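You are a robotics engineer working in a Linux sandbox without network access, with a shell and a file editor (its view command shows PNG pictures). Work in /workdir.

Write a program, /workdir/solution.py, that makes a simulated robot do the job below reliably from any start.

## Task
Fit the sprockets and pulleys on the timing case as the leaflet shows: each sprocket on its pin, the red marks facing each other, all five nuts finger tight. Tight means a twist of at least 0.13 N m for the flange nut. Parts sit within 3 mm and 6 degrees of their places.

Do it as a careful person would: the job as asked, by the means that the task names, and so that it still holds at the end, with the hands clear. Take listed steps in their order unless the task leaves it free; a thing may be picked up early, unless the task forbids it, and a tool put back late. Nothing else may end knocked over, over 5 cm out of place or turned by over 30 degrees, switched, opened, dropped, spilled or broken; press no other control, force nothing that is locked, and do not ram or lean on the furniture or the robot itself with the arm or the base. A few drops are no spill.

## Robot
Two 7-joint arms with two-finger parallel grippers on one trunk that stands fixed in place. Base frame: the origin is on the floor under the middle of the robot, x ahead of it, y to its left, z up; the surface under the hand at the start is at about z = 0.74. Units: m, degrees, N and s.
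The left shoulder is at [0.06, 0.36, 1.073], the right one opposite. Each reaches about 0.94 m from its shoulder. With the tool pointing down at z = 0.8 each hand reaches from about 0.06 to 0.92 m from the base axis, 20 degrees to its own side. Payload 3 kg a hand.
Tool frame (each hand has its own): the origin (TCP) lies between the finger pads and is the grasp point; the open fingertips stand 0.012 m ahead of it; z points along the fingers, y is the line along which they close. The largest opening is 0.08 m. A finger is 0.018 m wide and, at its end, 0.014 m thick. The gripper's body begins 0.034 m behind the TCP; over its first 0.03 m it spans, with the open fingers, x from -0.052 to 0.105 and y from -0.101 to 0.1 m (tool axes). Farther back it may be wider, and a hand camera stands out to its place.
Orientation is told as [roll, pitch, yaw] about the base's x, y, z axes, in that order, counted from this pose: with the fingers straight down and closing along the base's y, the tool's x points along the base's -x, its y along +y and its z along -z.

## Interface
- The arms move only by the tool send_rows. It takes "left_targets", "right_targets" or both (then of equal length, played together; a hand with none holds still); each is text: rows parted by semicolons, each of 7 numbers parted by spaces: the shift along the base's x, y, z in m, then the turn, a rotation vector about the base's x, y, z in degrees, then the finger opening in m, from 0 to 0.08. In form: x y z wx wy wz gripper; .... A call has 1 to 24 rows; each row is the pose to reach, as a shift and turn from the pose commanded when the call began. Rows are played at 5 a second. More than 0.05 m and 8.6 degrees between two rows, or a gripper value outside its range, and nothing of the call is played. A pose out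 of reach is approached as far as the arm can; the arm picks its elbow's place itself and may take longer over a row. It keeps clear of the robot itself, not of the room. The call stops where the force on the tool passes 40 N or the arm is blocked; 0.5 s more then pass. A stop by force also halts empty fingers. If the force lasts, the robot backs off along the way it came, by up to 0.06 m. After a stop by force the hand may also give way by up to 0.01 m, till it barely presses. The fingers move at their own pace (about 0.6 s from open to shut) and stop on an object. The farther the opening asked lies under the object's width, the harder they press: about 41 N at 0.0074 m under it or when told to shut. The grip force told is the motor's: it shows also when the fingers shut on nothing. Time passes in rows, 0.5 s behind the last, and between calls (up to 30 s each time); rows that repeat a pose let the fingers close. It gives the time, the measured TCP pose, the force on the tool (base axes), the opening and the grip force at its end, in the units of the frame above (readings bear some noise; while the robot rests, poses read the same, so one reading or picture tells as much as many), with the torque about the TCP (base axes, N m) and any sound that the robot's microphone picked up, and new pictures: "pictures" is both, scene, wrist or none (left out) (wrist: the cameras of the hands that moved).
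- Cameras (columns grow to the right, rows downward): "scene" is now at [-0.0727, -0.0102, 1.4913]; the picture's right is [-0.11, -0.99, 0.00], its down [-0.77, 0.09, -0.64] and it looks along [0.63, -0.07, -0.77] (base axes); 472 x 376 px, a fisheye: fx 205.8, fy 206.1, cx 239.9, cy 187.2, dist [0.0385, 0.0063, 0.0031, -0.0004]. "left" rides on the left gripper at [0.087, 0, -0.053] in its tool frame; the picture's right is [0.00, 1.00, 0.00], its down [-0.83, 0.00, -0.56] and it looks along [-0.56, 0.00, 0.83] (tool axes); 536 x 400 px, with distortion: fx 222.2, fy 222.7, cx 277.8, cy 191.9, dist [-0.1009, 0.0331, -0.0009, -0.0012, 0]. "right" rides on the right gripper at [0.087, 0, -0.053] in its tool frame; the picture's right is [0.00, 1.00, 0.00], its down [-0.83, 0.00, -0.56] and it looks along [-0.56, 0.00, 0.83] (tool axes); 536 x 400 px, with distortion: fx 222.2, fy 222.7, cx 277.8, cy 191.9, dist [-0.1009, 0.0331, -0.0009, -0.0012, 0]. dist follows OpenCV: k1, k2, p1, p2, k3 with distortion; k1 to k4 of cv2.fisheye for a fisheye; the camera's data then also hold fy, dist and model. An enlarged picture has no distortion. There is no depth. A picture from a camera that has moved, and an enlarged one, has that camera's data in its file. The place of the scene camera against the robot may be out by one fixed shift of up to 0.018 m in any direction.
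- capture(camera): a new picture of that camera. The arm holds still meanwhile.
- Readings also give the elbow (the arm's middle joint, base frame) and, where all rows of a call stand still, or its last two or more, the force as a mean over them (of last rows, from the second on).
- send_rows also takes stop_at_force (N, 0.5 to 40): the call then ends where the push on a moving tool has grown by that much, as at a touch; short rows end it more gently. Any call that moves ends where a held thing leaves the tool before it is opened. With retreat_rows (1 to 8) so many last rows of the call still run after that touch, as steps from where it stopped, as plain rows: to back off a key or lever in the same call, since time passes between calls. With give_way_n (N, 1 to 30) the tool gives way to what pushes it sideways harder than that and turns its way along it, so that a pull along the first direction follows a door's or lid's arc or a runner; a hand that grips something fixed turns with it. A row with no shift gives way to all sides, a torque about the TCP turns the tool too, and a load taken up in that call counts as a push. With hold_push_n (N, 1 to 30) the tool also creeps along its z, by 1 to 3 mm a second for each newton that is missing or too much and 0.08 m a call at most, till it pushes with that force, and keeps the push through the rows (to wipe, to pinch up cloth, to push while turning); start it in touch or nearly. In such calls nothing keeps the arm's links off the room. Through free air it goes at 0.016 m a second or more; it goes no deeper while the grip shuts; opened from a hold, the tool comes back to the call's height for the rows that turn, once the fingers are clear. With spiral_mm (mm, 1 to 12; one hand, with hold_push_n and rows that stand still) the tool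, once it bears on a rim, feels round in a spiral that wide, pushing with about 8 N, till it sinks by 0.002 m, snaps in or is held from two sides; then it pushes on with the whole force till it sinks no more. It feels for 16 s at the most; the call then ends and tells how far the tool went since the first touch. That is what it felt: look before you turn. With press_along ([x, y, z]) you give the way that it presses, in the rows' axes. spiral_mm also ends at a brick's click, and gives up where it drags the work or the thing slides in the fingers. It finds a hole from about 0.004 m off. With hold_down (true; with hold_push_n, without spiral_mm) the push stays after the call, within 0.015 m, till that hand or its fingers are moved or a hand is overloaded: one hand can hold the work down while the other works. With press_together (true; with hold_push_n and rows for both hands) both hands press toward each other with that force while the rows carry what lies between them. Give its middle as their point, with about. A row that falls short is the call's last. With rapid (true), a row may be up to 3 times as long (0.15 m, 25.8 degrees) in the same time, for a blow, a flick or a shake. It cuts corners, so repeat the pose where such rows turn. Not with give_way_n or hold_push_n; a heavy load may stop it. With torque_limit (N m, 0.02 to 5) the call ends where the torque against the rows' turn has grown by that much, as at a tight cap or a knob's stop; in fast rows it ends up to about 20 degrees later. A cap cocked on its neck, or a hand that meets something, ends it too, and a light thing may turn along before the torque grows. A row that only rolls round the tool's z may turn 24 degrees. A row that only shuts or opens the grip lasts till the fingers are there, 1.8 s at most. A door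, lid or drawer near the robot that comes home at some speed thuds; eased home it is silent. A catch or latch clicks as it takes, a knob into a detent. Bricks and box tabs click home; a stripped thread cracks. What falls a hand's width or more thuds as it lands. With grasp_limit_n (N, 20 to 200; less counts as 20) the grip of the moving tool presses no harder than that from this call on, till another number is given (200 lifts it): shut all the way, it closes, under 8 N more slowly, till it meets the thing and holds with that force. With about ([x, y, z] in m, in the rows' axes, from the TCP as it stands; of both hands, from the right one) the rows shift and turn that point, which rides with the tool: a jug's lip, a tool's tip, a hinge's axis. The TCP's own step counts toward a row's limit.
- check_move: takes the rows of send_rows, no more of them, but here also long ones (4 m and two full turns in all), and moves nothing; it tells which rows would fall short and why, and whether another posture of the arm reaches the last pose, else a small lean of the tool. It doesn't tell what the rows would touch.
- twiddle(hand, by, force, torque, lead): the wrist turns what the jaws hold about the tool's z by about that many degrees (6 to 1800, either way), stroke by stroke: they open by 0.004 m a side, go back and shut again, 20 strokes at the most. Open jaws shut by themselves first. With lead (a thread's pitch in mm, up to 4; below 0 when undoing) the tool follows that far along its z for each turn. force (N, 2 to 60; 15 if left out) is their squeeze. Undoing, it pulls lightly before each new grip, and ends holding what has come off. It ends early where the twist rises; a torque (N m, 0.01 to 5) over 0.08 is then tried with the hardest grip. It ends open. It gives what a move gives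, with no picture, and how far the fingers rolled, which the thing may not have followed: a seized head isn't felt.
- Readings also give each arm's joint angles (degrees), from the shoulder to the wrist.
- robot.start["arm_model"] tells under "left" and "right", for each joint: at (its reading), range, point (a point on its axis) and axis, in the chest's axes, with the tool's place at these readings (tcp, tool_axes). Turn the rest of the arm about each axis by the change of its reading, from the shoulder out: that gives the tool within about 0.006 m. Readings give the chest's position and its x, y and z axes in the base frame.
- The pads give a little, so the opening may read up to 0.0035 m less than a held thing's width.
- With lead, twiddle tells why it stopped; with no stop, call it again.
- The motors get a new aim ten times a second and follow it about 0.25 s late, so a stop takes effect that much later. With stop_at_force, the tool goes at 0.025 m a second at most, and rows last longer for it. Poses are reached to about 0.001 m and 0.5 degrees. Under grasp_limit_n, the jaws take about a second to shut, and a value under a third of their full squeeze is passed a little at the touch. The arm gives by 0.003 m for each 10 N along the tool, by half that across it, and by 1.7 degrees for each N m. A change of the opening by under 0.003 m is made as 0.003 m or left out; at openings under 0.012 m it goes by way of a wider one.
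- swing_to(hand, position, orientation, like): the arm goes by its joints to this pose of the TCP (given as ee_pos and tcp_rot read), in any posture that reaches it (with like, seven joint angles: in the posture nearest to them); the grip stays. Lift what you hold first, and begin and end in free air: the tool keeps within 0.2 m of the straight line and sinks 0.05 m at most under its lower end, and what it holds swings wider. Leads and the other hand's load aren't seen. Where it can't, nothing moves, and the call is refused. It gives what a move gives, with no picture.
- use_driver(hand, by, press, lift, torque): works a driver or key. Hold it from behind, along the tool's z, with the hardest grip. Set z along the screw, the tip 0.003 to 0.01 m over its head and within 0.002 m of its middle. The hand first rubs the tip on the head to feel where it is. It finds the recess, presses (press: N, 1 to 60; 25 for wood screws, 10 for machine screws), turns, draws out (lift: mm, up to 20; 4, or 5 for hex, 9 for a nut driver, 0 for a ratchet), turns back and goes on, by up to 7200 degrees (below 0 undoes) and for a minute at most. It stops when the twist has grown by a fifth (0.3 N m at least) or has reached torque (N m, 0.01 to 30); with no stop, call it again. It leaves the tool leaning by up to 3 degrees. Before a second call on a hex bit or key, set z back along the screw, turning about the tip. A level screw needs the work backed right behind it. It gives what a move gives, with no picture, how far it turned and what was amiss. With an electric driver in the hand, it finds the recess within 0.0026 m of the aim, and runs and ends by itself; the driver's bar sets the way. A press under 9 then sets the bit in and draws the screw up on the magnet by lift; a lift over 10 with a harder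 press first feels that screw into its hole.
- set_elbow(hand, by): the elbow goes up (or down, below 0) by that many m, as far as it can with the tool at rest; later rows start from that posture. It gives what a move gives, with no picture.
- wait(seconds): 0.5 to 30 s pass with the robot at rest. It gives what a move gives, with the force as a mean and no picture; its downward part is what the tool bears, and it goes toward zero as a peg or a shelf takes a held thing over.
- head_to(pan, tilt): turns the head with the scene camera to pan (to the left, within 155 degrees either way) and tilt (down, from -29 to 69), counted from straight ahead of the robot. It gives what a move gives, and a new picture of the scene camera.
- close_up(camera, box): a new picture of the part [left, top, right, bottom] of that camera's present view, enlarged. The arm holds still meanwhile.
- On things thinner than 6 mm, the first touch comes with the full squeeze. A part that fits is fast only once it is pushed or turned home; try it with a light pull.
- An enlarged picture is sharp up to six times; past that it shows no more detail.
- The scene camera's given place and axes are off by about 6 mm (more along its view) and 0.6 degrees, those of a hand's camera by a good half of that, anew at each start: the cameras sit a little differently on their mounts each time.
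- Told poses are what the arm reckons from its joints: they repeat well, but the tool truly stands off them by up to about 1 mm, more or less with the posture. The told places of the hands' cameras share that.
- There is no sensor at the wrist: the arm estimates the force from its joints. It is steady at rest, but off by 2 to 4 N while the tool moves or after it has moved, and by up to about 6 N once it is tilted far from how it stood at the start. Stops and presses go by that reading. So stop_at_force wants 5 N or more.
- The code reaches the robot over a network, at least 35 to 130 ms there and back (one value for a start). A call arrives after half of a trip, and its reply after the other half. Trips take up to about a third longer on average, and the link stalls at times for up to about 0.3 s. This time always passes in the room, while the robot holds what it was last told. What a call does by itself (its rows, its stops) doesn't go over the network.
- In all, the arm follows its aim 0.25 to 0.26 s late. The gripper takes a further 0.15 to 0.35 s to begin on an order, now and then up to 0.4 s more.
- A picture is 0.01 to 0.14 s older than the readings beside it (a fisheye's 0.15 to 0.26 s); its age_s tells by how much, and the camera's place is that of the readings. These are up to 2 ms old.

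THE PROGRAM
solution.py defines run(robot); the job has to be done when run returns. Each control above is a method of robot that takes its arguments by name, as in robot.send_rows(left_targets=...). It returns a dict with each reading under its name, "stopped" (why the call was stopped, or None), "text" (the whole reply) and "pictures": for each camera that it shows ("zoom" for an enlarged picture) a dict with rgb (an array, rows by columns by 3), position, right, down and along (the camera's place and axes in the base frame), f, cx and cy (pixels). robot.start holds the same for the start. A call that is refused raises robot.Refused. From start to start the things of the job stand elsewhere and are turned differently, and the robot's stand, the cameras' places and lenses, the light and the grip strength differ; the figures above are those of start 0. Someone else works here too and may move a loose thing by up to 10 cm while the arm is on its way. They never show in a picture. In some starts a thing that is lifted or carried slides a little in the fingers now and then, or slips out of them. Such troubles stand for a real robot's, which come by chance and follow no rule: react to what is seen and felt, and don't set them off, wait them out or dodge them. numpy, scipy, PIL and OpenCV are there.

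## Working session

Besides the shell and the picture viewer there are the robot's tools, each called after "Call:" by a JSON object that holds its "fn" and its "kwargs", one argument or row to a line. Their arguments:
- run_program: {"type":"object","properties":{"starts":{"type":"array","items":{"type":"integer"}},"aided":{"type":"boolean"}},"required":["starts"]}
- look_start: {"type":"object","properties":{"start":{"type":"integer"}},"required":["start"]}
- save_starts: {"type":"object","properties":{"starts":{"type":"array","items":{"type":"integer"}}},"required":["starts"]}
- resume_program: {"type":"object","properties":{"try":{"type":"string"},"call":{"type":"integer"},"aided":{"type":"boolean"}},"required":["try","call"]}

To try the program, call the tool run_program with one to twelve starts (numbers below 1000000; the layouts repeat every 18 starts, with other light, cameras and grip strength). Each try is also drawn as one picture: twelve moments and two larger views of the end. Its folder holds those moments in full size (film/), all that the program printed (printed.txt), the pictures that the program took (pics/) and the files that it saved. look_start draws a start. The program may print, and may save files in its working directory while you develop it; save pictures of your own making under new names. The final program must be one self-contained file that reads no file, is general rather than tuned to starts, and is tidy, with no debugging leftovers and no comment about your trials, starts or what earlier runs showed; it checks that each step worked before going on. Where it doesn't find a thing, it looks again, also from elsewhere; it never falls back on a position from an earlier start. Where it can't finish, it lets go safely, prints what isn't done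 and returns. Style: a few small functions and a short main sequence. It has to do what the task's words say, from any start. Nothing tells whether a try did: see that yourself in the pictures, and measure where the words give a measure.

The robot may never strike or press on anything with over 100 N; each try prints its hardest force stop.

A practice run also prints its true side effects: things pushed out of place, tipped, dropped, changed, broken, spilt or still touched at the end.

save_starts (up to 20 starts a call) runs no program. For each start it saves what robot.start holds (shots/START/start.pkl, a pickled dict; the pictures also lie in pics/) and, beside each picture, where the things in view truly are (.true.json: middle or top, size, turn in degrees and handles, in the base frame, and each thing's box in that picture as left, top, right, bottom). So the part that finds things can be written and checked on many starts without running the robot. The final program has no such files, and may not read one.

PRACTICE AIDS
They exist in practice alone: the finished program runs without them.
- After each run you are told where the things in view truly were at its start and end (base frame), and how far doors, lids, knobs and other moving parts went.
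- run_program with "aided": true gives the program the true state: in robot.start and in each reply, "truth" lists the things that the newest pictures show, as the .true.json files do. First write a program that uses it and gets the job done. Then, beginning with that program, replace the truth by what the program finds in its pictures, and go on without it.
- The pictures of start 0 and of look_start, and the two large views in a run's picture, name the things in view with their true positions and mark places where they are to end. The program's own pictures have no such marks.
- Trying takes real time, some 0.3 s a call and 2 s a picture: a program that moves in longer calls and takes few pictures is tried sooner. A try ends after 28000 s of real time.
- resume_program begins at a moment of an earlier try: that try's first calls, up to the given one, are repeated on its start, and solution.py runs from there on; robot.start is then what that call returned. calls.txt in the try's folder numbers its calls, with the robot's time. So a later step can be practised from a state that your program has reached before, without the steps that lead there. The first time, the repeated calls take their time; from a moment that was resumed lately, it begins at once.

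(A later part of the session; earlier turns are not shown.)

Call:
{"fn": "run_program", "kwargs": {
  "starts": [0,1,2,3,4,5,6,7,8,9,10,11]
}}

```text
start 0: the program ran to its end; ended at 19 s after 19 calls; force stops 0; side effects: none; picture: runs/011_start0/film.png
truly, at the start (base frame, m): drive pin middle [0.781, 0.14, 0.752], turned 49.0 degrees; cam sprocket middle [0.53, 0.13, 0.755], turned -122.0 degrees; sprocket washer middle [0.718, 0.338, 0.756], turned -86.0 degrees; drive pin middle [0.671, 0.192, 0.752], turned -4.0 degrees; cam sprocket middle [0.846, 0.302, 0.755], turned 172.0 degrees; sprocket washer middle [0.722, 0.283, 0.756], turned -86.0 degrees; crank sprocket middle [0.7, -0.605, 0.753], turned -149.0 degrees; belt guide middle [0.936, -0.398, 0.756], turned -80.0 degrees; idler pulley middle [0.565, -0.293, 0.753], turned 177.0 degrees; tensioner pulley middle [0.812, -0.184, 0.753], turned -157.0 degrees; flange nut middle [0.746, -0.351, 0.746], turned 149.0 degrees; flange nut middle [0.649, -0.434, 0.746], turned -80.0 degrees; flange nut middle [0.765, -0.528, 0.746], turned -156.0 degrees; flange nut middle [0.843, -0.382, 0.746], turned 30.0 degrees; flange nut middle [0.637, -0.347, 0.746], turned -135.0 degrees; pin rack middle [0.65, 0.295, 0.748], turned -90.0 degrees
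truly, at the end (base frame, m): drive pin middle [0.781, 0.14, 0.752], turned 49.0 degrees; cam sprocket middle [0.53, 0.13, 0.755], turned -122.0 degrees; sprocket washer middle [0.718, 0.338, 0.756], turned -86.0 degrees; drive pin middle [0.671, 0.192, 0.752], turned -4.0 degrees; cam sprocket middle [0.846, 0.302, 0.755], turned 172.0 degrees; sprocket washer middle [0.722, 0.283, 0.756], turned -86.0 degrees; crank sprocket middle [0.7, -0.605, 0.753], turned -149.0 degrees; belt guide middle [0.936, -0.398, 0.756], turned -80.0 degrees; idler pulley middle [0.565, -0.293, 0.753], turned 177.0 degrees; tensioner pulley middle [0.812, -0.184, 0.753], turned -157.0 degrees; flange nut middle [0.746, -0.351, 0.746], turned 149.0 degrees; flange nut middle [0.649, -0.434, 0.746], turned -80.0 degrees; flange nut middle [0.765, -0.528, 0.746], turned -156.0 degrees; flange nut middle [0.843, -0.382, 0.746], turned 30.0 degrees; flange nut middle [0.637, -0.347, 0.746], turned -135.0 degrees; pin rack middle [0.65, 0.295, 0.748], turned -90.0 degrees
s t 4.0 [ 419.9  119.9 1090.1] [-0.1, 14.7, -0.1] F [1.3 0.2 1.6] T [0.16, 0.17, 0.2] open 0.0799 0.0 []
s t 5.8 [ 690.5  119.9 1089.9] [0.2, 0.8, 0.1] F [ 0. -1.  0.] T [-0.03, 0.23, 0.2] open 0.0799 0.1 []
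s t 8.0 [ 689.7  420.5 1089.9] [0.0, -0.6, -0.1] F [ 2.3 -1.1  1.2] T [0.16, 0.23, 0.2] open 0.0799 0.0 []
s t 9.7 [ 419.7  419.3 1089.3] [0.1, 14.9, 0.1] F [ 3.  -1.1  0.1] T [0.32, 0.36, 0.16] open 0.0799 0.1 []
s t 12.3 [ 420.9 -171.3 1089.9] [-0.2, 14.9, 0.1] F [-2.3  0.9  1.3] T [-0.09, -0.43, -0.03] open 0.0799 0.0 []
s t 14.1 [ 689.9 -169.9 1089.7] [0.0, 0.3, 0.0] F [-2.6  1.5  0.4] T [0.12, -0.42, 0.06] open 0.0799 0.0 []
s t 16.1 [ 689.8 -470.  1091. ] [0.3, 0.1, 0.1] F [-1.2 -0.6  1.6] T [0.12, -0.22, 0.06] open 0.0799 0.1 []
s t 18.7 [ 420.  -469.5 1089.2] [-0.4, 14.6, -0.6] F [-1.5  0.8  1.4] T [-0.07, -0.2, 0.02] open 0.0799 0.0 []
real 32.562952280044556

start 1: the program ran to its end; ended at 22 s after 19 calls; force stops 0; side effects: none; picture: runs/011_start1/film.png
truly, at the start (base frame, m): drive pin middle [0.62, 0.517, 0.752], turned 141.0 degrees; cam sprocket middle [0.44, 0.337, 0.755], turned -178.0 degrees; sprocket washer middle [0.642, 0.384, 0.756], turned -67.0 degrees; drive pin middle [0.732, 0.048, 0.752], turned 96.0 degrees; cam sprocket middle [0.672, 0.198, 0.755], turned 90.0 degrees; sprocket washer middle [0.664, 0.333, 0.756], turned -67.0 degrees; crank sprocket middle [0.449, -0.454, 0.753], turned 7.0 degrees; belt guide middle [0.681, -0.448, 0.756], turned -124.0 degrees; idler pulley middle [0.581, -0.348, 0.753], turned -89.0 degrees; tensioner pulley middle [0.386, -0.036, 0.753], turned -54.0 degrees; flange nut middle [0.718, -0.564, 0.746], turned 177.0 degrees; flange nut middle [0.694, -0.146, 0.746], turned -64.0 degrees; flange nut middle [0.772, -0.302, 0.746], turned -5.0 degrees; flange nut middle [0.653, -0.263, 0.746], turned -2.0 degrees; flange nut middle [0.462, -0.079, 0.746],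 turned -55.0 degrees; pin rack middle [0.55, 0.345, 0.748], turned -90.0 degrees
truly, at the end (base frame, m): drive pin middle [0.62, 0.517, 0.752], turned 141.0 degrees; cam sprocket middle [0.44, 0.337, 0.755], turned -178.0 degrees; sprocket washer middle [0.642, 0.384, 0.756], turned -67.0 degrees; drive pin middle [0.732, 0.048, 0.752], turned 96.0 degrees; cam sprocket middle [0.672, 0.198, 0.755], turned 90.0 degrees; sprocket washer middle [0.664, 0.333, 0.756], turned -67.0 degrees; crank sprocket middle [0.449, -0.454, 0.753], turned 7.0 degrees; belt guide middle [0.681, -0.448, 0.756], turned -124.0 degrees; idler pulley middle [0.581, -0.348, 0.753], turned -89.0 degrees; tensioner pulley middle [0.386, -0.036, 0.753], turned -54.0 degrees; flange nut middle [0.718, -0.564, 0.746], turned 177.0 degrees; flange nut middle [0.694, -0.146, 0.746], turned -64.0 degrees; flange nut middle [0.772, -0.302, 0.746], turned -5.0 degrees; flange nut middle [0.653, -0.263, 0.746], turned -2.0 degrees; flange nut middle [0.462, -0.079, 0.746], turned -55.0 degrees; pin rack middle [0.55, 0.345, 0.748], turned -90.0 degrees
s t 5.8 [ 419.8  120.5 1089.5] [0.2, 15.0, 0.1] F [-0.9  1.3  0.9] T [0.06, -0.03, -0.08] open 0.0801 0.1 []
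s t 7.7 [ 690.   119.7 1090.6] [-0.2, 0.1, 0.1] F [-3.   2.1  2. ] T [-0.17, -0.22, -0.16] open 0.0801 0.0 []
s t 9.9 [ 689.6  420.2 1090. ] [0.0, -0.1, -0.1] F [0.5 1.1 1.1] T [-0.15, 0.12, -0.18] open 0.0801 0.2 []
s t 11.8 [ 420.1  419.9 1089.4] [0.2, 14.6, -0.1] F [-0.5  1.7  1.2] T [-0.03, -0.06, -0.08] open 0.0801 0.1 []
s t 13.8 [ 419.9 -169.7 1090.5] [-0.5, 14.9, -0.3] F [ 1.7 -0.9 -1.4] T [0.1, 0.06, -0.21] open 0.0801 0.0 []
s t 15.7 [ 690.3 -170.8 1089.2] [0.1, 0.5, 0.2] F [-0.4 -1.  -1.2] T [-0.08, 0.02, -0.04] open 0.0801 0.1 []
s t 18.6 [ 690.1 -468.9 1090.3] [0.3, -0.2, -0.1] F [ 1.3 -0.5 -0.9] T [-0.03, 0.23, -0.09] open 0.0801 0.0 []
s t 21.4 [ 420.2 -470.3 1090. ] [-0.2, 15.0, -0.1] F [ 0.3 -0.2 -1.1] T [-0.03, 0.02, 0.01] open 0.0801 0.0 []
real 26.313427925109863

start 2: the program ran to its end; ended at 21 s after 19 calls; force stops 0; side effects: none; picture: runs/011_start2/film.png
truly, at the start (base frame, m): drive pin middle [0.761, 0.415, 0.752], turned -161.0 degrees; cam sprocket middle [0.45, 0.204, 0.755], turned 24.0 degrees; sprocket washer middle [0.627, 0.44, 0.756], turned -84.0 degrees; drive pin middle [0.71, 0.371, 0.752], turned -98.0 degrees; cam sprocket middle [0.68, 0.278, 0.755], turned -110.0 degrees; sprocket washer middle [0.633, 0.385, 0.756], turned -84.0 degrees; crank sprocket middle [0.737, -0.5, 0.753], turned 104.0 degrees; belt guide middle [0.767, -0.37, 0.756], turned -114.0 degrees; idler pulley middle [0.673, -0.152, 0.753], turned -54.0 degrees; tensioner pulley middle [0.599, -0.281, 0.753], turned 79.0 degrees; flange nut middle [0.453, 0.076, 0.746], turned -116.0 degrees; flange nut middle [0.441, -0.42, 0.746], turned 34.0 degrees; flange nut middle [0.392, -0.04, 0.746], turned -128.0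 degrees; flange nut middle [0.84, -0.211, 0.746], turned 97.0 degrees; flange nut middle [0.537, -0.465, 0.746], turned -146.0 degrees; pin rack middle [0.55, 0.395, 0.748], turned -90.0 degrees
truly, at the end (base frame, m): drive pin middle [0.761, 0.415, 0.752], turned -161.0 degrees; cam sprocket middle [0.45, 0.204, 0.755], turned 24.0 degrees; sprocket washer middle [0.627, 0.44, 0.756], turned -84.0 degrees; drive pin middle [0.71, 0.371, 0.752], turned -98.0 degrees; cam sprocket middle [0.68, 0.278, 0.755], turned -110.0 degrees; sprocket washer middle [0.633, 0.385, 0.756], turned -84.0 degrees; crank sprocket middle [0.737, -0.5, 0.753], turned 104.0 degrees; belt guide middle [0.767, -0.37, 0.756], turned -114.0 degrees; idler pulley middle [0.673, -0.152, 0.753], turned -54.0 degrees; tensioner pulley middle [0.599, -0.281, 0.753], turned 79.0 degrees; flange nut middle [0.453, 0.076, 0.746], turned -116.0 degrees; flange nut middle [0.441, -0.42, 0.746], turned 34.0 degrees; flange nut middle [0.392, -0.04, 0.746], turned -128.0 degrees; flange nut middle [0.537, -0.465, 0.746], turned -146.0 degrees; pin rack middle [0.55, 0.395, 0.748], turned -90.0 degrees; washer rest middle [0.63, 0.412, 0.747], turned -84.0 degrees
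s t 4.6 [ 419.5  120.2 1089.3] [0.1, 14.9, 0.1] F [ 1.3  1.6 -1.5] T [-0.02, 0.26, -0.28] open 0.0801 0.0 []
s t 6.4 [ 691.1  120.3 1090.8] [-0.3, 0.2, 0.1] F [-0.4  0.9 -0.9] T [-0.07, 0.12, -0.07] open 0.0801 0.0 []
s t 8.4 [ 689.6  419.5 1089.7] [0.0, -0.1, -0.2] F [ 2.2 -2.   0.1] T [0.28, 0.27, -0.16] open 0.0801 0.0 []
s t 10.3 [ 420.   419.8 1089.4] [0.4, 14.9, 0.1] F [-0.1 -0.6 -0.5] T [0.08, 0.07, -0.13] open 0.0801 0.1 []
s t 12.9 [ 420.4 -171.4 1090.6] [-0.3, 14.9, -0.1] F [ 0.9 -0.2  1.1] T [0.0, -0.1, 0.07] open 0.0801 0.1 []
s t 15.4 [ 690.  -169.2 1089.6] [0.2, 0.3, 0.1] F [ 0.2 -0.3 -0.1] T [0.08, -0.3, -0.06] open 0.0801 0.1 []
s t 18.3 [ 690.1 -467.7 1090.1] [-0.1, -0.1, 0.0] F [ 0.1 -0.3  0. ] T [0.07, -0.21, 0.24] open 0.0801 0.1 []
s t 20.8 [ 421.3 -472.  1090. ] [0.0, 15.1, -0.1] F [0.8 0.7 0.2] T [0.02, -0.1, 0.07] open 0.0801 0.0 []
real 26.887295961380005

start 3: the program ran to its end; ended at 21 s after 19 calls; force stops 0; side effects: none; picture: runs/011_start3/film.png
truly, at the start (base frame, m): drive pin middle [0.36, 0.149, 0.752], turned 44.0 degrees; cam sprocket middle [0.471, 0.382, 0.755], turned 91.0 degrees; sprocket washer middle [0.642, 0.523, 0.756], turned -96.0 degrees; drive pin middle [0.807, 0.42, 0.752], turned 94.0 degrees; cam sprocket middle [0.642, 0.353, 0.755], turned -90.0 degrees; sprocket washer middle [0.635, 0.467, 0.756], turned -96.0 degrees; crank sprocket middle [0.593, -0.225, 0.753], turned 157.0 degrees; belt guide middle [0.782, -0.233, 0.756], turned -84.0 degrees; idler pulley middle [0.7, -0.004, 0.753], turned -51.0 degrees; tensioner pulley middle [0.418, 0.07, 0.753], turned -148.0 degrees; flange nut middle [0.589, -0.109, 0.746], turned -22.0 degrees; flange nut middle [0.448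, -0.097, 0.746], turned 149.0 degrees; flange nut middle [0.514, -0.292, 0.746], turned -103.0 degrees; flange nut middle [0.486, 0.023, 0.746], turned -17.0 degrees; flange nut middle [0.706, -0.168, 0.746], turned -67.0 degrees; pin rack middle [0.55, 0.495, 0.748], turned -90.0 degrees
truly, at the end (base frame, m): drive pin middle [0.36, 0.149, 0.752], turned 44.0 degrees; cam sprocket middle [0.471, 0.382, 0.755], turned 91.0 degrees; sprocket washer middle [0.642, 0.523, 0.756], turned -96.0 degrees; drive pin middle [0.807, 0.42, 0.752], turned 94.0 degrees; cam sprocket middle [0.642, 0.353, 0.755], turned -90.0 degrees; sprocket washer middle [0.635, 0.467, 0.756], turned -96.0 degrees; crank sprocket middle [0.593, -0.225, 0.753], turned 157.0 degrees; belt guide middle [0.782, -0.233, 0.756], turned -84.0 degrees; idler pulley middle [0.7, -0.004, 0.753], turned -51.0 degrees; tensioner pulley middle [0.418, 0.07, 0.753], turned -148.0 degrees; flange nut middle [0.589, -0.109, 0.746], turned -22.0 degrees; flange nut middle [0.448, -0.097, 0.746], turned 149.0 degrees; flange nut middle [0.514, -0.292, 0.746], turned -103.0 degrees; flange nut middle [0.486, 0.023, 0.746], turned -17.0 degrees; flange nut middle [0.706, -0.168, 0.746], turned -67.0 degrees; pin rack middle [0.55, 0.495, 0.748], turned -90.0 degrees
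s t 6.0 [ 419.6  119.9 1090.3] [0.1, 14.8, 0.1] F [-1.3  1.2  3. ] T [-0.18, -0.18, 0.0] open 0.0799 0.0 []
s t 8.6 [ 690.1  119.1 1091.2] [-0.3, 0.3, -0.2] F [-2.2  1.1  2.5] T [-0.28, -0.38, 0.0] open 0.0799 0.0 []
s t 10.9 [ 690.3  420.9 1089.1] [-0.1, -0.3, 0.0] F [-2.1  0.1  2.7] T [-0.03, -0.36, 0.13] open 0.0799 0.1 []
s t 13.5 [ 419.1  420.6 1090. ] [0.2, 15.2, 0.0] F [-1.   0.4  2.3] T [-0.17, -0.23, 0.08] open 0.0799 0.0 []
s t 15.4 [ 419.8 -169.3 1090. ] [-0.2, 14.9, -0.1] F [ 0.1  1.2 -0.2] T [-0.07, 0.04, 0.01] open 0.0799 0.0 []
s t 17.3 [ 690.6 -170.9 1090.1] [0.2, 0.4, 0.1] F [-0.5  1.3  0.6] T [-0.11, -0.04, 0.0] open 0.0799 0.0 []
s t 19.4 [ 689.6 -469.  1090.7] [0.1, -0.3, 0.3] F [-0.1  1.  -0.1] T [-0.08, 0.12, 0.02] open 0.0799 0.0 []
s t 21.3 [ 420.3 -470.5 1088.7] [-0.4, 14.7, -0.1] F [ 0.1  0.8 -0.4] T [0.1, 0.11, -0.05] open 0.0799 0.0 []
real 32.990729570388794

start 4: the program ran to its end; ended at 20 s after 19 calls; force stops 0; side effects: none; picture: runs/011_start4/film.png
truly, at the start (base frame, m): drive pin middle [0.734, 0.35, 0.752], turned 68.0 degrees; cam sprocket middle [0.515, 0.155, 0.755], turned 139.0 degrees; sprocket washer middle [0.676, 0.416, 0.756], turned -85.0 degrees; drive pin middle [0.79, 0.154, 0.752], turned 53.0 degrees; cam sprocket middle [0.84, 0.337, 0.755], turned 68.0 degrees; sprocket washer middle [0.681, 0.36, 0.756], turned -85.0 degrees; crank sprocket middle [0.597, -0.283, 0.753], turned -60.0 degrees; belt guide middle [0.773, -0.345, 0.756], turned -101.0 degrees; idler pulley middle [0.716, -0.222, 0.753], turned 33.0 degrees; tensioner pulley middle [0.458, -0.089, 0.753], turned -166.0 degrees; flange nut middle [0.766, -0.515, 0.746], turned -101.0 degrees; flange nut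 middle [0.706, -0.427, 0.746], turned -148.0 degrees; flange nut middle [0.891, -0.335, 0.746], turned 87.0 degrees; flange nut middle [0.605, -0.369, 0.746], turned 177.0 degrees; flange nut middle [0.546, -0.363, 0.746], turned 5.0 degrees; pin rack middle [0.6, 0.345, 0.748], turned -90.0 degrees
truly, at the end (base frame, m): drive pin middle [0.734, 0.35, 0.752], turned 68.0 degrees; cam sprocket middle [0.515, 0.155, 0.755], turned 139.0 degrees; sprocket washer middle [0.676, 0.416, 0.756], turned -85.0 degrees; drive pin middle [0.79, 0.154, 0.752], turned 53.0 degrees; cam sprocket middle [0.84, 0.337, 0.755], turned 68.0 degrees; sprocket washer middle [0.681, 0.36, 0.756], turned -85.0 degrees; crank sprocket middle [0.597, -0.283, 0.753], turned -60.0 degrees; belt guide middle [0.773, -0.345, 0.756], turned -101.0 degrees; idler pulley middle [0.716, -0.222, 0.753], turned 33.0 degrees; tensioner pulley middle [0.458, -0.089, 0.753], turned -166.0 degrees; flange nut middle [0.766, -0.515, 0.746], turned -101.0 degrees; flange nut middle [0.706, -0.427, 0.746], turned -148.0 degrees; flange nut middle [0.891, -0.335, 0.746], turned 87.0 degrees; flange nut middle [0.605, -0.369, 0.746], turned 177.0 degrees; flange nut middle [0.546, -0.363, 0.746], turned 5.0 degrees; pin rack middle [0.6, 0.345, 0.748], turned -90.0 degrees
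s t 5.7 [ 419.8  120.1 1089.2] [-0.1, 14.9, 0.2] F [-1.7  0.1  1.4] T [0.0, -0.24, 0.06] open 0.0799 0.2 []
s t 7.7 [ 690.6  120.  1089.6] [0.4, 0.3, 0.0] F [ 0.  -0.2 -0.3] T [-0.08, 0.09, 0.1] open 0.0799 0.0 []
s t 9.6 [ 689.4  420.3 1090.3] [-0.4, 0.1, -0.3] F [-0.5 -0.6 -0.5] T [0.11, -0.13, 0.12] open 0.0799 0.1 []
s t 11.4 [ 419.7  419.1 1090. ] [0.2, 14.4, 0.1] F [-1.2  1.3  1. ] T [-0.2, -0.04, 0.21] open 0.0799 0.0 []
s t 14.0 [ 420.  -170.3 1089.8] [-0.2, 15.0, -0.1] F [-0.6 -0.3 -0.4] T [0.0, 0.0, -0.17] open 0.0799 0.1 []
s t 15.7 [ 689.8 -168.9 1089.6] [0.2, 0.1, 0.0] F [-0.1  0.9 -0.2] T [-0.19, -0.01, -0.11] open 0.0799 0.0 []
s t 17.7 [ 690.3 -470.3 1090.8] [0.3, -0.2, 0.1] F [-0.1  1.5 -2. ] T [-0.13, -0.03, -0.07] open 0.0799 0.1 []
s t 20.3 [ 420.  -470.3 1089.5] [-0.3, 14.9, 0.2] F [ 0.5  1.5 -1.8] T [-0.08, 0.15, -0.01] open 0.0799 0.0 []
real 31.48245143890381

start 5: the program ran to its end; ended at 20 s after 19 calls; force stops 0; side effects: none; picture: runs/011_start5/film.png
truly, at the start (base frame, m): drive pin middle [0.447, 0.073, 0.752], turned 99.0 degrees; cam sprocket middle [0.529, 0.22, 0.755], turned -13.0 degrees; sprocket washer middle [0.668, 0.382, 0.756], turned -101.0 degrees; drive pin middle [0.655, 0.166, 0.752], turned -2.0 degrees; cam sprocket middle [0.809, 0.388, 0.755], turned 31.0 degrees; sprocket washer middle [0.657, 0.327, 0.756], turned -101.0 degrees; crank sprocket middle [0.544, -0.201, 0.753], turned -141.0 degrees; belt guide middle [0.706, -0.422, 0.756], turned -118.0 degrees; idler pulley middle [0.673, -0.283, 0.753], turned -6.0 degrees; tensioner pulley middle [0.682, -0.198, 0.753], turned 173.0 degrees; flange nut middle [0.454, -0.124, 0.746], turned 50.0 degrees; flange nut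 middle [0.415, -0.373, 0.746], turned 95.0 degrees; flange nut middle [0.619, -0.506, 0.746], turned -67.0 degrees; flange nut middle [0.806, -0.336, 0.746], turned -175.0 degrees; flange nut middle [0.807, -0.239, 0.746], turned -111.0 degrees; guide rest middle [0.706, -0.422, 0.747], turned -118.0 degrees
truly, at the end (base frame, m): drive pin middle [0.447, 0.073, 0.752], turned 99.0 degrees; cam sprocket middle [0.529, 0.22, 0.755], turned -13.0 degrees; sprocket washer middle [0.668, 0.382, 0.756], turned -101.0 degrees; drive pin middle [0.655, 0.166, 0.752], turned -2.0 degrees; cam sprocket middle [0.809, 0.388, 0.755], turned 31.0 degrees; sprocket washer middle [0.657, 0.327, 0.756], turned -101.0 degrees; crank sprocket middle [0.544, -0.201, 0.753], turned -141.0 degrees; belt guide middle [0.706, -0.422, 0.756], turned -118.0 degrees; idler pulley middle [0.673, -0.283, 0.753], turned -6.0 degrees; tensioner pulley middle [0.682, -0.198, 0.753], turned 173.0 degrees; flange nut middle [0.454, -0.124, 0.746], turned 50.0 degrees; flange nut middle [0.415, -0.373, 0.746], turned 95.0 degrees; flange nut middle [0.619, -0.506, 0.746], turned -67.0 degrees; flange nut middle [0.806, -0.336, 0.746], turned -175.0 degrees; flange nut middle [0.807, -0.239, 0.746], turned -111.0 degrees; pin rack middle [0.55, 0.345, 0.748], turned -90.0 degrees
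s t 4.8 [ 420.4  119.7 1090.6] [-0.3, 14.5, 0.0] F [-1.5  0.7  1.6] T [-0.03, -0.27, -0.15] open 0.0802 0.0 []
s t 6.7 [ 689.5  120.2 1090.3] [0.4, 0.8, 0.0] F [-1.6  1.2  0.8] T [-0.17, -0.31, 0.03] open 0.0802 0.1 []
s t 9.6 [ 690.3  418.7 1089.9] [0.1, -0.5, 0.0] F [1.7 0.3 0.8] T [-0.09, 0.12, -0.17] open 0.0802 0.1 []
s t 11.6 [ 420.   420.  1090.1] [-0.2, 15.0, -0.2] F [0.9 1.7 1.5] T [-0.13, 0.15, 0.13] open 0.0802 0.1 []
s t 13.6 [ 420.9 -170.2 1091. ] [-0.4, 15.0, -0.2] F [0.5 1.2 0.2] T [-0.25, -0.22, 0.14] open 0.0802 0.0 []
s t 15.5 [ 689.8 -170.3 1088.8] [0.3, 0.3, 0.2] F [-0.9  1.   0.8] T [-0.23, -0.21, 0.01] open 0.0802 0.0 []
s t 17.6 [ 689.9 -470.3 1090.5] [0.1, -0.1, -0.1] F [-0.2  0.2 -0.3] T [0.1, -0.01, -0.06] open 0.0802 0.1 []
s t 19.6 [ 419.8 -470.  1089.6] [-0.1, 14.7, 0.1] F [-0.1  0.4  0.6] T [0.02, -0.26, 0.03] open 0.0802 0.1 []
real 25.425061225891113

start 6: the program ran to its end; ended at 19 s after 19 calls; force stops 0; side effects: none; picture: runs/011_start6/film.png
truly, at the start (base frame, m): drive pin middle [0.688, 0.13, 0.744], turned 93.0 degrees; cam sprocket middle [0.508, 0.147, 0.755], turned -146.0 degrees; sprocket washer middle [0.686, 0.385, 0.756], turned -92.0 degrees; cam sprocket middle [0.711, 0.241, 0.755], turned -91.0 degrees; sprocket washer middle [0.684, 0.329, 0.756], turned -92.0 degrees; crank sprocket middle [0.582, -0.327, 0.753], turned 123.0 degrees; belt guide middle [0.85, -0.342, 0.756], turned -115.0 degrees; idler pulley middle [0.679, -0.551, 0.753], turned 164.0 degrees; tensioner pulley middle [0.581, -0.22, 0.753], turned 100.0 degrees; flange nut middle [0.541, -0.086, 0.746], turned -138.0 degrees; flange nut middle [0.608, -0.451, 0.746], turned -157.0 degrees; flange nut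 middle [0.78, -0.16, 0.746], turned -86.0 degrees; flange nut middle [0.706, -0.281, 0.746], turned 107.0 degrees; flange nut middle [0.8, -0.071, 0.746], turned 7.0 degrees; pin rack middle [0.6, 0.345, 0.748], turned -90.0 degrees; washer rest middle [0.685, 0.357, 0.747], turned -92.0 degrees
truly, at the end (base frame, m): drive pin middle [0.688, 0.13, 0.744], turned 93.0 degrees; cam sprocket middle [0.508, 0.147, 0.755], turned -146.0 degrees; sprocket washer middle [0.686, 0.385, 0.756], turned -92.0 degrees; cam sprocket middle [0.711, 0.241, 0.755], turned -91.0 degrees; sprocket washer middle [0.684, 0.329, 0.756], turned -92.0 degrees; crank sprocket middle [0.582, -0.327, 0.753], turned 123.0 degrees; belt guide middle [0.85, -0.342, 0.756], turned -115.0 degrees; idler pulley middle [0.679, -0.551, 0.753], turned 164.0 degrees; tensioner pulley middle [0.581, -0.22, 0.753], turned 100.0 degrees; flange nut middle [0.541, -0.086, 0.746], turned -138.0 degrees; flange nut middle [0.608, -0.451, 0.746], turned -157.0 degrees; flange nut middle [0.78, -0.16, 0.746], turned -86.0 degrees; flange nut middle [0.706, -0.281, 0.746], turned 107.0 degrees; flange nut middle [0.8, -0.071, 0.746], turned 7.0 degrees; pin rack middle [0.6, 0.345, 0.748], turned -90.0 degrees; washer rest middle [0.685, 0.357, 0.747], turned -92.0 degrees
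s t 5.5 [ 419.3  120.2 1089.4] [0.1, 15.0, 0.1] F [ 2.  -0.6  0.4] T [0.27, 0.48, 0.0] open 0.08 0.1 []
s t 7.3 [ 690.4  120.2 1090.5] [0.0, 0.2, -0.2] F [ 0.5 -1.4 -1.1] T [0.32, 0.16, -0.03] open 0.08 0.1 []
s t 9.4 [ 690.2  419.2 1089.8] [-0.4, 0.0, 0.0] F [ 0.3 -2.   0. ] T [0.23, -0.05, 0.07] open 0.08 0.0 []
s t 11.3 [ 419.5  420.2 1089.8] [0.3, 14.7, 0.3] F [ 1.4 -1.   0. ] T [0.21, 0.23, -0.09] open 0.08 0.1 []
s t 13.3 [ 420.6 -169.7 1090.5] [0.0, 14.9, -0.2] F [ 0.6 -0.1 -1. ] T [-0.21, -0.13, -0.04] open 0.08 0.1 []
s t 15.2 [ 689.7 -171.  1090.3] [-0.2, 0.3, 0.1] F [-1.1 -1.   0.1] T [0.06, -0.1, 0.1] open 0.08 0.0 []
s t 17.2 [ 689.9 -469.1 1089.5] [0.0, 0.2, 0.2] F [1.1 0.7 1. ] T [-0.3, -0.04, 0.06] open 0.08 0.1 []
s t 19.1 [ 419.9 -470.  1090.1] [0.0, 14.3, -0.2] F [ 0.4 -0.5  0.6] T [-0.13, -0.03, 0.04] open 0.08 0.1 []
real 30.807640314102173

start 7: the program ran to its end; ended at 21 s after 19 calls; force stops 0; side effects: none; picture: runs/011_start7/film.png
truly, at the start (base frame, m): drive pin middle [0.644, 0.418, 0.752], turned 152.0 degrees; cam sprocket middle [0.38, 0.097, 0.755], turned 9.0 degrees; sprocket washer middle [0.645, 0.325, 0.756], turned -88.0 degrees; drive pin middle [0.545, 0.184, 0.752], turned 30.0 degrees; cam sprocket middle [0.752, 0.306, 0.755], turned -162.0 degrees; sprocket washer middle [0.646, 0.269, 0.756], turned -88.0 degrees; crank sprocket middle [0.394, -0.374, 0.753], turned 45.0 degrees; belt guide middle [0.713, -0.273, 0.756], turned -105.0 degrees; idler pulley middle [0.811, -0.289, 0.753], turned 46.0 degrees; tensioner pulley middle [0.634, -0.384, 0.753], turned -157.0 degrees; flange nut middle [0.464, -0.068, 0.746], turned 12.0 degrees; flange nut middle [0.55, -0.179, 0.746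], turned 30.0 degrees; flange nut middle [0.633, -0.28, 0.746], turned -58.0 degrees; flange nut middle [0.619, -0.472, 0.746], turned 68.0 degrees; flange nut middle [0.431, -0.31, 0.746], turned 177.0 degrees; guide rest middle [0.713, -0.273, 0.747], turned -105.0 degrees
truly, at the end (base frame, m): drive pin middle [0.644, 0.418, 0.752], turned 152.0 degrees; cam sprocket middle [0.38, 0.097, 0.755], turned 9.0 degrees; sprocket washer middle [0.645, 0.325, 0.756], turned -88.0 degrees; drive pin middle [0.545, 0.184, 0.752], turned 30.0 degrees; cam sprocket middle [0.752, 0.306, 0.755], turned -162.0 degrees; sprocket washer middle [0.646, 0.269, 0.756], turned -88.0 degrees; crank sprocket middle [0.394, -0.374, 0.753], turned 45.0 degrees; belt guide middle [0.713, -0.273, 0.756], turned -105.0 degrees; idler pulley middle [0.811, -0.289, 0.753], turned 46.0 degrees; tensioner pulley middle [0.634, -0.384, 0.753], turned -157.0 degrees; flange nut middle [0.464, -0.068, 0.746], turned 12.0 degrees; flange nut middle [0.55, -0.179, 0.746], turned 30.0 degrees; flange nut middle [0.633, -0.28, 0.746], turned -58.0 degrees; flange nut middle [0.619, -0.472, 0.746], turned 68.0 degrees; flange nut middle [0.431, -0.31, 0.746], turned 177.0 degrees; pin rack middle [0.55, 0.395, 0.748], turned -90.0 degrees
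s t 4.5 [ 419.6  120.3 1090.7] [0.1, 14.8, 0.3] F [-1.1  0.8  1.4] T [-0.08, -0.08, 0.05] open 0.08 0.2 []
s t 6.5 [ 690.9  120.7 1089.7] [-0.2, 0.6, -0.3] F [-0.7  0.8  0.3] T [-0.19, -0.1, -0.01] open 0.08 0.0 []
s t 8.6 [ 689.2  419.6 1090. ] [0.0, -0.3, -0.1] F [ 0.5  0.  -1. ] T [0.01, -0.06, -0.04] open 0.08 0.1 []
s t 10.5 [ 419.6  419.6 1090. ] [0.3, 14.6, 0.3] F [1.1 0.6 0.6] T [-0.19, 0.15, 0.04] open 0.08 0.0 []
s t 13.1 [ 421.  -170.8 1090.2] [-0.3, 14.9, -0.2] F [ 0.2  1.4 -0.9] T [-0.24, 0.06, 0.07] open 0.08 0.1 []
s t 15.7 [ 689.5 -168.6 1089.9] [-0.2, 0.2, 0.1] F [ 0.9 -1.3 -0.1] T [0.12, 0.07, 0.05] open 0.08 0.0 []
s t 18.5 [ 689.3 -469.5 1090.1] [0.2, 0.0, 0.1] F [ 1.  -0.6 -0.4] T [0.0, 0.07, 0.1] open 0.08 0.1 []
s t 21.1 [ 420.8 -470.8 1089.6] [0.3, 14.8, -0.1] F [-1.2  0.  -1. ] T [0.06, -0.02, 0.11] open 0.08 0.0 []
real 35.76909899711609

start 8: the program ran to its end; ended at 19 s after 19 calls; force stops 0; side effects: none; picture: runs/011_start8/film.png
truly, at the start (base frame, m): drive pin middle [0.608, 0.493, 0.752], turned 178.0 degrees; cam sprocket middle [0.445, 0.121, 0.755], turned -73.0 degrees; sprocket washer middle [0.768, 0.308, 0.756], turned -116.0 degrees; drive pin middle [0.747, 0.126, 0.752], turned -88.0 degrees; cam sprocket middle [0.601, 0.214, 0.755], turned -83.0 degrees; sprocket washer middle [0.743, 0.257, 0.756], turned -116.0 degrees; crank sprocket middle [0.644, -0.412, 0.753], turned 94.0 degrees; belt guide middle [0.676, -0.288, 0.756], turned -102.0 degrees; idler pulley middle [0.709, -0.182, 0.753], turned 55.0 degrees; tensioner pulley middle [0.56, -0.419, 0.753], turned 65.0 degrees; flange nut middle [0.39, -0.381, 0.746], turned -123.0 degrees; flange nut middle [0.817, -0.426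, 0.746], turned 131.0 degrees; flange nut middle [0.765, -0.4, 0.746], turned -74.0 degrees; flange nut middle [0.41, -0.05, 0.746], turned -93.0 degrees; flange nut middle [0.554, -0.507, 0.746], turned -39.0 degrees; guide rest middle [0.676, -0.288, 0.747], turned -102.0 degrees
truly, at the end (base frame, m): drive pin middle [0.608, 0.493, 0.752], turned 178.0 degrees; cam sprocket middle [0.445, 0.121, 0.755], turned -73.0 degrees; sprocket washer middle [0.768, 0.308, 0.756], turned -116.0 degrees; drive pin middle [0.747, 0.126, 0.752], turned -88.0 degrees; cam sprocket middle [0.601, 0.214, 0.755], turned -83.0 degrees; sprocket washer middle [0.743, 0.257, 0.756], turned -116.0 degrees; crank sprocket middle [0.644, -0.412, 0.753], turned 94.0 degrees; belt guide middle [0.676, -0.288, 0.756], turned -102.0 degrees; idler pulley middle [0.709, -0.182, 0.753], turned 55.0 degrees; tensioner pulley middle [0.56, -0.419, 0.753], turned 65.0 degrees; flange nut middle [0.39, -0.381, 0.746], turned -123.0 degrees; flange nut middle [0.817, -0.426, 0.746], turned 131.0 degrees; flange nut middle [0.765, -0.4, 0.746], turned -74.0 degrees; flange nut middle [0.41, -0.05, 0.746], turned -93.0 degrees; flange nut middle [0.554, -0.507, 0.746], turned -39.0 degrees; pin rack middle [0.55, 0.345, 0.748], turned -90.0 degrees
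s t 5.3 [ 420.3  119.8 1089.7] [-0.1, 14.5, 0.1] F [ 1.8  1.6 -1.7] T [-0.09, 0.38, 0.08] open 0.08 0.0 []
s t 7.2 [ 689.7  120.5 1089.9] [0.3, 0.7, -0.1] F [ 1.1  1.8 -0.1] T [-0.17, 0.28, 0.12] open 0.08 0.0 []
s t 9.2 [ 690.   419.6 1089.9] [-0.2, -0.1, 0.0] F [ 0.5 -0.3 -0.1] T [0.14, 0.18, -0.09] open 0.08 0.2 []
s t 11.3 [ 420.   420.  1090.4] [0.3, 14.6, 0.2] F [ 0.7  1.2 -0.8] T [-0.03, 0.09, 0.18] open 0.08 0.1 []
s t 13.2 [ 419.9 -170.1 1090.1] [-0.3, 14.7, -0.2] F [ 0.2 -0.4  0.4] T [0.14, -0.1, 0.1] open 0.08 0.1 []
s t 15.1 [ 690.5 -170.5 1089.8] [0.1, 0.5, 0.0] F [-0.6 -1.   0.8] T [0.19, 0.0, -0.07] open 0.08 0.0 []
s t 17.1 [ 690.2 -469.7 1090.3] [0.0, -0.3, 0.3] F [-0.8  0.2  0.3] T [0.0, -0.09, -0.08] open 0.08 0.2 []
s t 19.0 [ 419.4 -470.4 1089.8] [-0.3, 14.9, -0.1] F [ 1.4  0.2 -0.3] T [0.06, 0.14, 0.0] open 0.08 0.1 []
real 31.418898344039917

start 9: the program ran to its end; ended at 22 s after 19 calls; force stops 0; side effects: none; picture: runs/011_start9/film.png
truly, at the start (base frame, m): drive pin middle [0.631, 0.492, 0.752], turned -64.0 degrees; cam sprocket middle [0.454, 0.238, 0.755], turned 135.0 degrees; sprocket washer middle [0.764, 0.424, 0.756], turned -79.0 degrees; drive pin middle [0.673, 0.45, 0.752], turned 142.0 degrees; cam sprocket middle [0.625, 0.325, 0.755], turned 90.0 degrees; sprocket washer middle [0.775, 0.369, 0.756], turned -79.0 degrees; crank sprocket middle [0.496, -0.006, 0.753], turned 74.0 degrees; belt guide middle [0.728, -0.246, 0.756], turned -101.0 degrees; idler pulley middle [0.544, -0.367, 0.753], turned -7.0 degrees; tensioner pulley middle [0.705, -0.071, 0.753], turned -85.0 degrees; flange nut middle [0.912, -0.261, 0.746], turned -3.0 degrees; flange nut middle [0.47, -0.191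, 0.746], turned 82.0 degrees; flange nut middle [0.637, -0.172, 0.746], turned -169.0 degrees; flange nut middle [0.445, -0.137, 0.746], turned 62.0 degrees; flange nut middle [0.469, -0.083, 0.746], turned -29.0 degrees; pin rack middle [0.55, 0.445, 0.748], turned -90.0 degrees
truly, at the end (base frame, m): drive pin middle [0.631, 0.492, 0.752], turned -64.0 degrees; cam sprocket middle [0.454, 0.238, 0.755], turned 135.0 degrees; sprocket washer middle [0.764, 0.424, 0.756], turned -79.0 degrees; drive pin middle [0.673, 0.45, 0.752], turned 142.0 degrees; cam sprocket middle [0.625, 0.325, 0.755], turned 90.0 degrees; sprocket washer middle [0.775, 0.369, 0.756], turned -79.0 degrees; crank sprocket middle [0.496, -0.006, 0.753], turned 74.0 degrees; belt guide middle [0.728, -0.246, 0.756], turned -101.0 degrees; idler pulley middle [0.544, -0.367, 0.753], turned -7.0 degrees; tensioner pulley middle [0.705, -0.071, 0.753], turned -85.0 degrees; flange nut middle [0.912, -0.261, 0.746], turned -3.0 degrees; flange nut middle [0.47, -0.191, 0.746], turned 82.0 degrees; flange nut middle [0.637, -0.172, 0.746], turned -169.0 degrees; flange nut middle [0.445, -0.137, 0.746], turned 62.0 degrees; flange nut middle [0.469, -0.083, 0.746], turned -29.0 degrees; pin rack middle [0.55, 0.445, 0.748], turned -90.0 degrees
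s t 7.2 [ 419.   119.  1090.3] [0.2, 14.9, 0.2] F [-0.5  1.1 -0.7] T [-0.03, -0.01, 0.16] open 0.0801 0.0 []
s t 9.2 [ 690.5  120.5 1089.8] [-0.2, 0.3, -0.2] F [ 0.1  0.9 -0.3] T [-0.07, 0.07, 0.06] open 0.0801 0.0 []
s t 11.3 [ 689.9  419.6 1090.4] [-0.2, -0.3, -0.1] F [-0.6  0.3 -0.7] T [0.13, 0.02, 0.11] open 0.0801 0.0 []
s t 13.1 [ 419.9  420.7 1089.6] [0.2, 14.9, 0.1] F [-0.3  0.8 -0.3] T [0.05, -0.04, -0.09] open 0.0801 0.1 []
s t 15.8 [ 419.2 -172.  1089.8] [0.1, 15.1, 0.0] F [-1.7 -0.1  0.1] T [-0.07, -0.1, 0.07] open 0.0801 0.1 []
s t 18.4 [ 689.9 -168.7 1090.7] [0.1, 0.2, -0.3] F [-0.1 -1.1 -2.5] T [0.16, 0.15, 0.06] open 0.0801 0.2 []
s t 20.4 [ 689.8 -469.3 1090. ] [0.1, -0.2, 0.2] F [ 0.2 -2.1 -0.6] T [0.1, 0.12, -0.04] open 0.0801 0.0 []
s t 22.3 [ 419.7 -470.3 1088.9] [-0.5, 14.6, 0.1] F [ 0.8 -0.7  0.1] T [-0.12, 0.13, 0.11] open 0.0801 0.0 []
real 39.189940452575684

start 10: the program ran to its end; ended at 21 s after 19 calls; force stops 0; side effects: none; picture: runs/011_start10/film.png
truly, at the start (base frame, m): drive pin middle [0.806, 0.434, 0.752], turned 31.0 degrees; cam sprocket middle [0.475, 0.218, 0.755], turned -60.0 degrees; sprocket washer middle [0.725, 0.487, 0.756], turned -68.0 degrees; drive pin middle [0.555, 0.35, 0.752], turned -111.0 degrees; cam sprocket middle [0.66, 0.324, 0.755], turned -83.0 degrees; sprocket washer middle [0.746, 0.435, 0.756], turned -68.0 degrees; crank sprocket middle [0.526, -0.22, 0.753], turned 108.0 degrees; belt guide middle [0.744, -0.279, 0.756], turned -122.0 degrees; idler pulley middle [0.46, -0.023, 0.753], turned -143.0 degrees; tensioner pulley middle [0.639, -0.462, 0.753], turned -77.0 degrees; flange nut middle [0.785, 0.02, 0.746], turned 40.0 degrees; flange nut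 middle [0.53, -0.025, 0.746], turned -168.0 degrees; flange nut middle [0.611, -0.202, 0.746], turned 81.0 degrees; flange nut middle [0.739, -0.145, 0.746], turned 21.0 degrees; pin rack middle [0.6, 0.445, 0.748], turned -90.0 degrees; guide rest middle [0.744, -0.279, 0.747], turned -122.0 degrees
truly, at the end (base frame, m): drive pin middle [0.806, 0.434, 0.752], turned 31.0 degrees; cam sprocket middle [0.475, 0.218, 0.755], turned -60.0 degrees; sprocket washer middle [0.725, 0.487, 0.756], turned -68.0 degrees; drive pin middle [0.555, 0.35, 0.752], turned -111.0 degrees; cam sprocket middle [0.66, 0.324, 0.755], turned -83.0 degrees; sprocket washer middle [0.746, 0.435, 0.756], turned -68.0 degrees; crank sprocket middle [0.526, -0.22, 0.753], turned 108.0 degrees; belt guide middle [0.744, -0.279, 0.756], turned -122.0 degrees; idler pulley middle [0.46, -0.023, 0.753], turned -143.0 degrees; tensioner pulley middle [0.639, -0.462, 0.753], turned -77.0 degrees; flange nut middle [0.785, 0.02, 0.746], turned 40.0 degrees; flange nut middle [0.453, -0.234, 0.746], turned 127.0 degrees; flange nut middle [0.53, -0.025, 0.746], turned -168.0 degrees; flange nut middle [0.611, -0.202, 0.746], turned 81.0 degrees; flange nut middle [0.739, -0.145, 0.746], turned 21.0 degrees; pin rack middle [0.6, 0.445, 0.748], turned -90.0 degrees
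s t 6.8 [ 421.1  120.  1089.4] [-0.1, 14.8, 0.1] F [ 0.1 -0.7 -1.2] T [-0.08, 0.28, 0.07] open 0.0801 0.1 []
s t 8.6 [ 690.3  120.4 1091.3] [0.1, 0.5, -0.3] F [-1.1  0.4  1.6] T [-0.26, 0.03, 0.15] open 0.0801 0.1 []
s t 10.6 [ 690.1  419.6 1088.8] [0.0, -0.2, -0.1] F [-1.4  1.6  1.4] T [-0.26, -0.15, 0.13] open 0.0801 0.0 []
s t 13.2 [ 420.3  419.4 1090.3] [0.0, 14.6, 0.1] F [ 0.   0.3 -1.4] T [-0.39, 0.32, 0.07] open 0.0801 0.0 []
s t 15.0 [ 419.9 -169.  1090.1] [-0.6, 15.1, -0.2] F [-0.8  0.7  3.5] T [-0.21, -0.24, -0.03] open 0.0801 0.1 []
s t 16.8 [ 690.9 -171.  1090.8] [0.5, 0.2, 0.3] F [-1.6  1.5  4.7] T [-0.28, -0.09, -0.05] open 0.0801 0.2 []
s t 18.8 [ 690.  -470.2 1089. ] [0.2, -0.1, 0.0] F [-2.1  3.7  2. ] T [-0.53, -0.31, 0.0] open 0.0801 0.0 []
s t 20.6 [ 419.7 -469.7 1089.4] [-0.7, 14.6, 0.0] F [-0.8  1.7  1.5] T [-0.32, -0.14, 0.02] open 0.0801 0.1 []
real 26.84635066986084

start 11: the program ran to its end; ended at 19 s after 19 calls; force stops 0; side effects: none; picture: runs/011_start11/film.png
truly, at the start (base frame, m): drive pin middle [0.658, 0.36, 0.752], turned -158.0 degrees; cam sprocket middle [0.357, 0.281, 0.755], turned -58.0 degrees; sprocket washer middle [0.668, 0.508, 0.756], turned -69.0 degrees; drive pin middle [0.751, 0.254, 0.752], turned 175.0 degrees; cam sprocket middle [0.577, 0.313, 0.755], turned -97.0 degrees; sprocket washer middle [0.687, 0.456, 0.756], turned -69.0 degrees; crank sprocket middle [0.529, -0.063, 0.753], turned 20.0 degrees; belt guide middle [0.715, -0.25, 0.756], turned -102.0 degrees; idler pulley middle [0.62, -0.226, 0.753], turned -111.0 degrees; tensioner pulley middle [0.383, -0.133, 0.753], turned -155.0 degrees; flange nut middle [0.41, -0.029, 0.746], turned -169.0 degrees;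 flange nut middle [0.546, -0.284, 0.746], turned 89.0 degrees; flange nut middle [0.748, -0.349, 0.746], turned -127.0 degrees; flange nut middle [0.651, -0.145, 0.746], turned 7.0 degrees; flange nut middle [0.908, -0.189, 0.746], turned -133.0 degrees; guide rest middle [0.715, -0.25, 0.747], turned -102.0 degrees
truly, at the end (base frame, m): drive pin middle [0.658, 0.36, 0.752], turned -158.0 degrees; cam sprocket middle [0.357, 0.281, 0.755], turned -58.0 degrees; sprocket washer middle [0.668, 0.508, 0.756], turned -69.0 degrees; drive pin middle [0.751, 0.254, 0.752], turned 175.0 degrees; cam sprocket middle [0.577, 0.313, 0.755], turned -97.0 degrees; sprocket washer middle [0.687, 0.456, 0.756], turned -69.0 degrees; crank sprocket middle [0.529, -0.063, 0.753], turned 20.0 degrees; belt guide middle [0.715, -0.25, 0.756], turned -102.0 degrees; idler pulley middle [0.62, -0.226, 0.753], turned -111.0 degrees; tensioner pulley middle [0.383, -0.133, 0.753], turned -155.0 degrees; flange nut middle [0.41, -0.029, 0.746], turned -169.0 degrees; flange nut middle [0.546, -0.284, 0.746], turned 89.0 degrees; flange nut middle [0.748, -0.349, 0.746], turned -127.0 degrees; flange nut middle [0.651, -0.145, 0.746], turned 7.0 degrees; flange nut middle [0.908, -0.189, 0.746], turned -133.0 degrees; pin rack middle [0.55, 0.445, 0.748], turned -90.0 degrees
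s t 5.8 [ 420.   120.1 1089.8] [0.1, 14.9, 0.0] F [ 1.   0.9 -1.7] T [-0.27, 0.08, 0.21] open 0.08 0.0 []
s t 7.6 [ 690.1  120.5 1090.6] [0.1, 0.2, -0.1] F [-0.1 -1.3 -0.3] T [0.01, -0.01, 0.06] open 0.08 0.0 []
s t 9.6 [ 689.5  419.4 1089.5] [-0.2, 0.0, 0.1] F [-0.4 -1.  -0.2] T [0.09, 0.06, 0.06] open 0.08 0.0 []
s t 11.5 [ 420.   420.2 1090. ] [0.1, 14.9, 0.1] F [ 2.   0.  -0.4] T [-0.03, 0.2, 0.07] open 0.08 0.1 []
s t 13.3 [ 419.6 -169.5 1090.4] [-0.3, 14.9, -0.2] F [1.4 0.2 0.3] T [0.0, -0.01, -0.1] open 0.08 0.1 []
s t 15.1 [ 689.9 -170.4 1089.5] [0.1, 0.5, 0.0] F [ 0.1 -0.2  0.3] T [-0.03, -0.04, 0.08] open 0.08 0.1 []
s t 17.2 [ 690.6 -469.5 1090.9] [0.2, -0.1, 0.2] F [ 0.7  0.5 -0.1] T [-0.08, 0.14, 0.0] open 0.08 0.0 []
s t 19.0 [ 419.8 -470.8 1089.4] [-0.3, 14.4, 0.0] F [ 0.5  0.9 -0.3] T [-0.12, 0.24, -0.07] open 0.08 0.0 []
real 30.72460150718689
```

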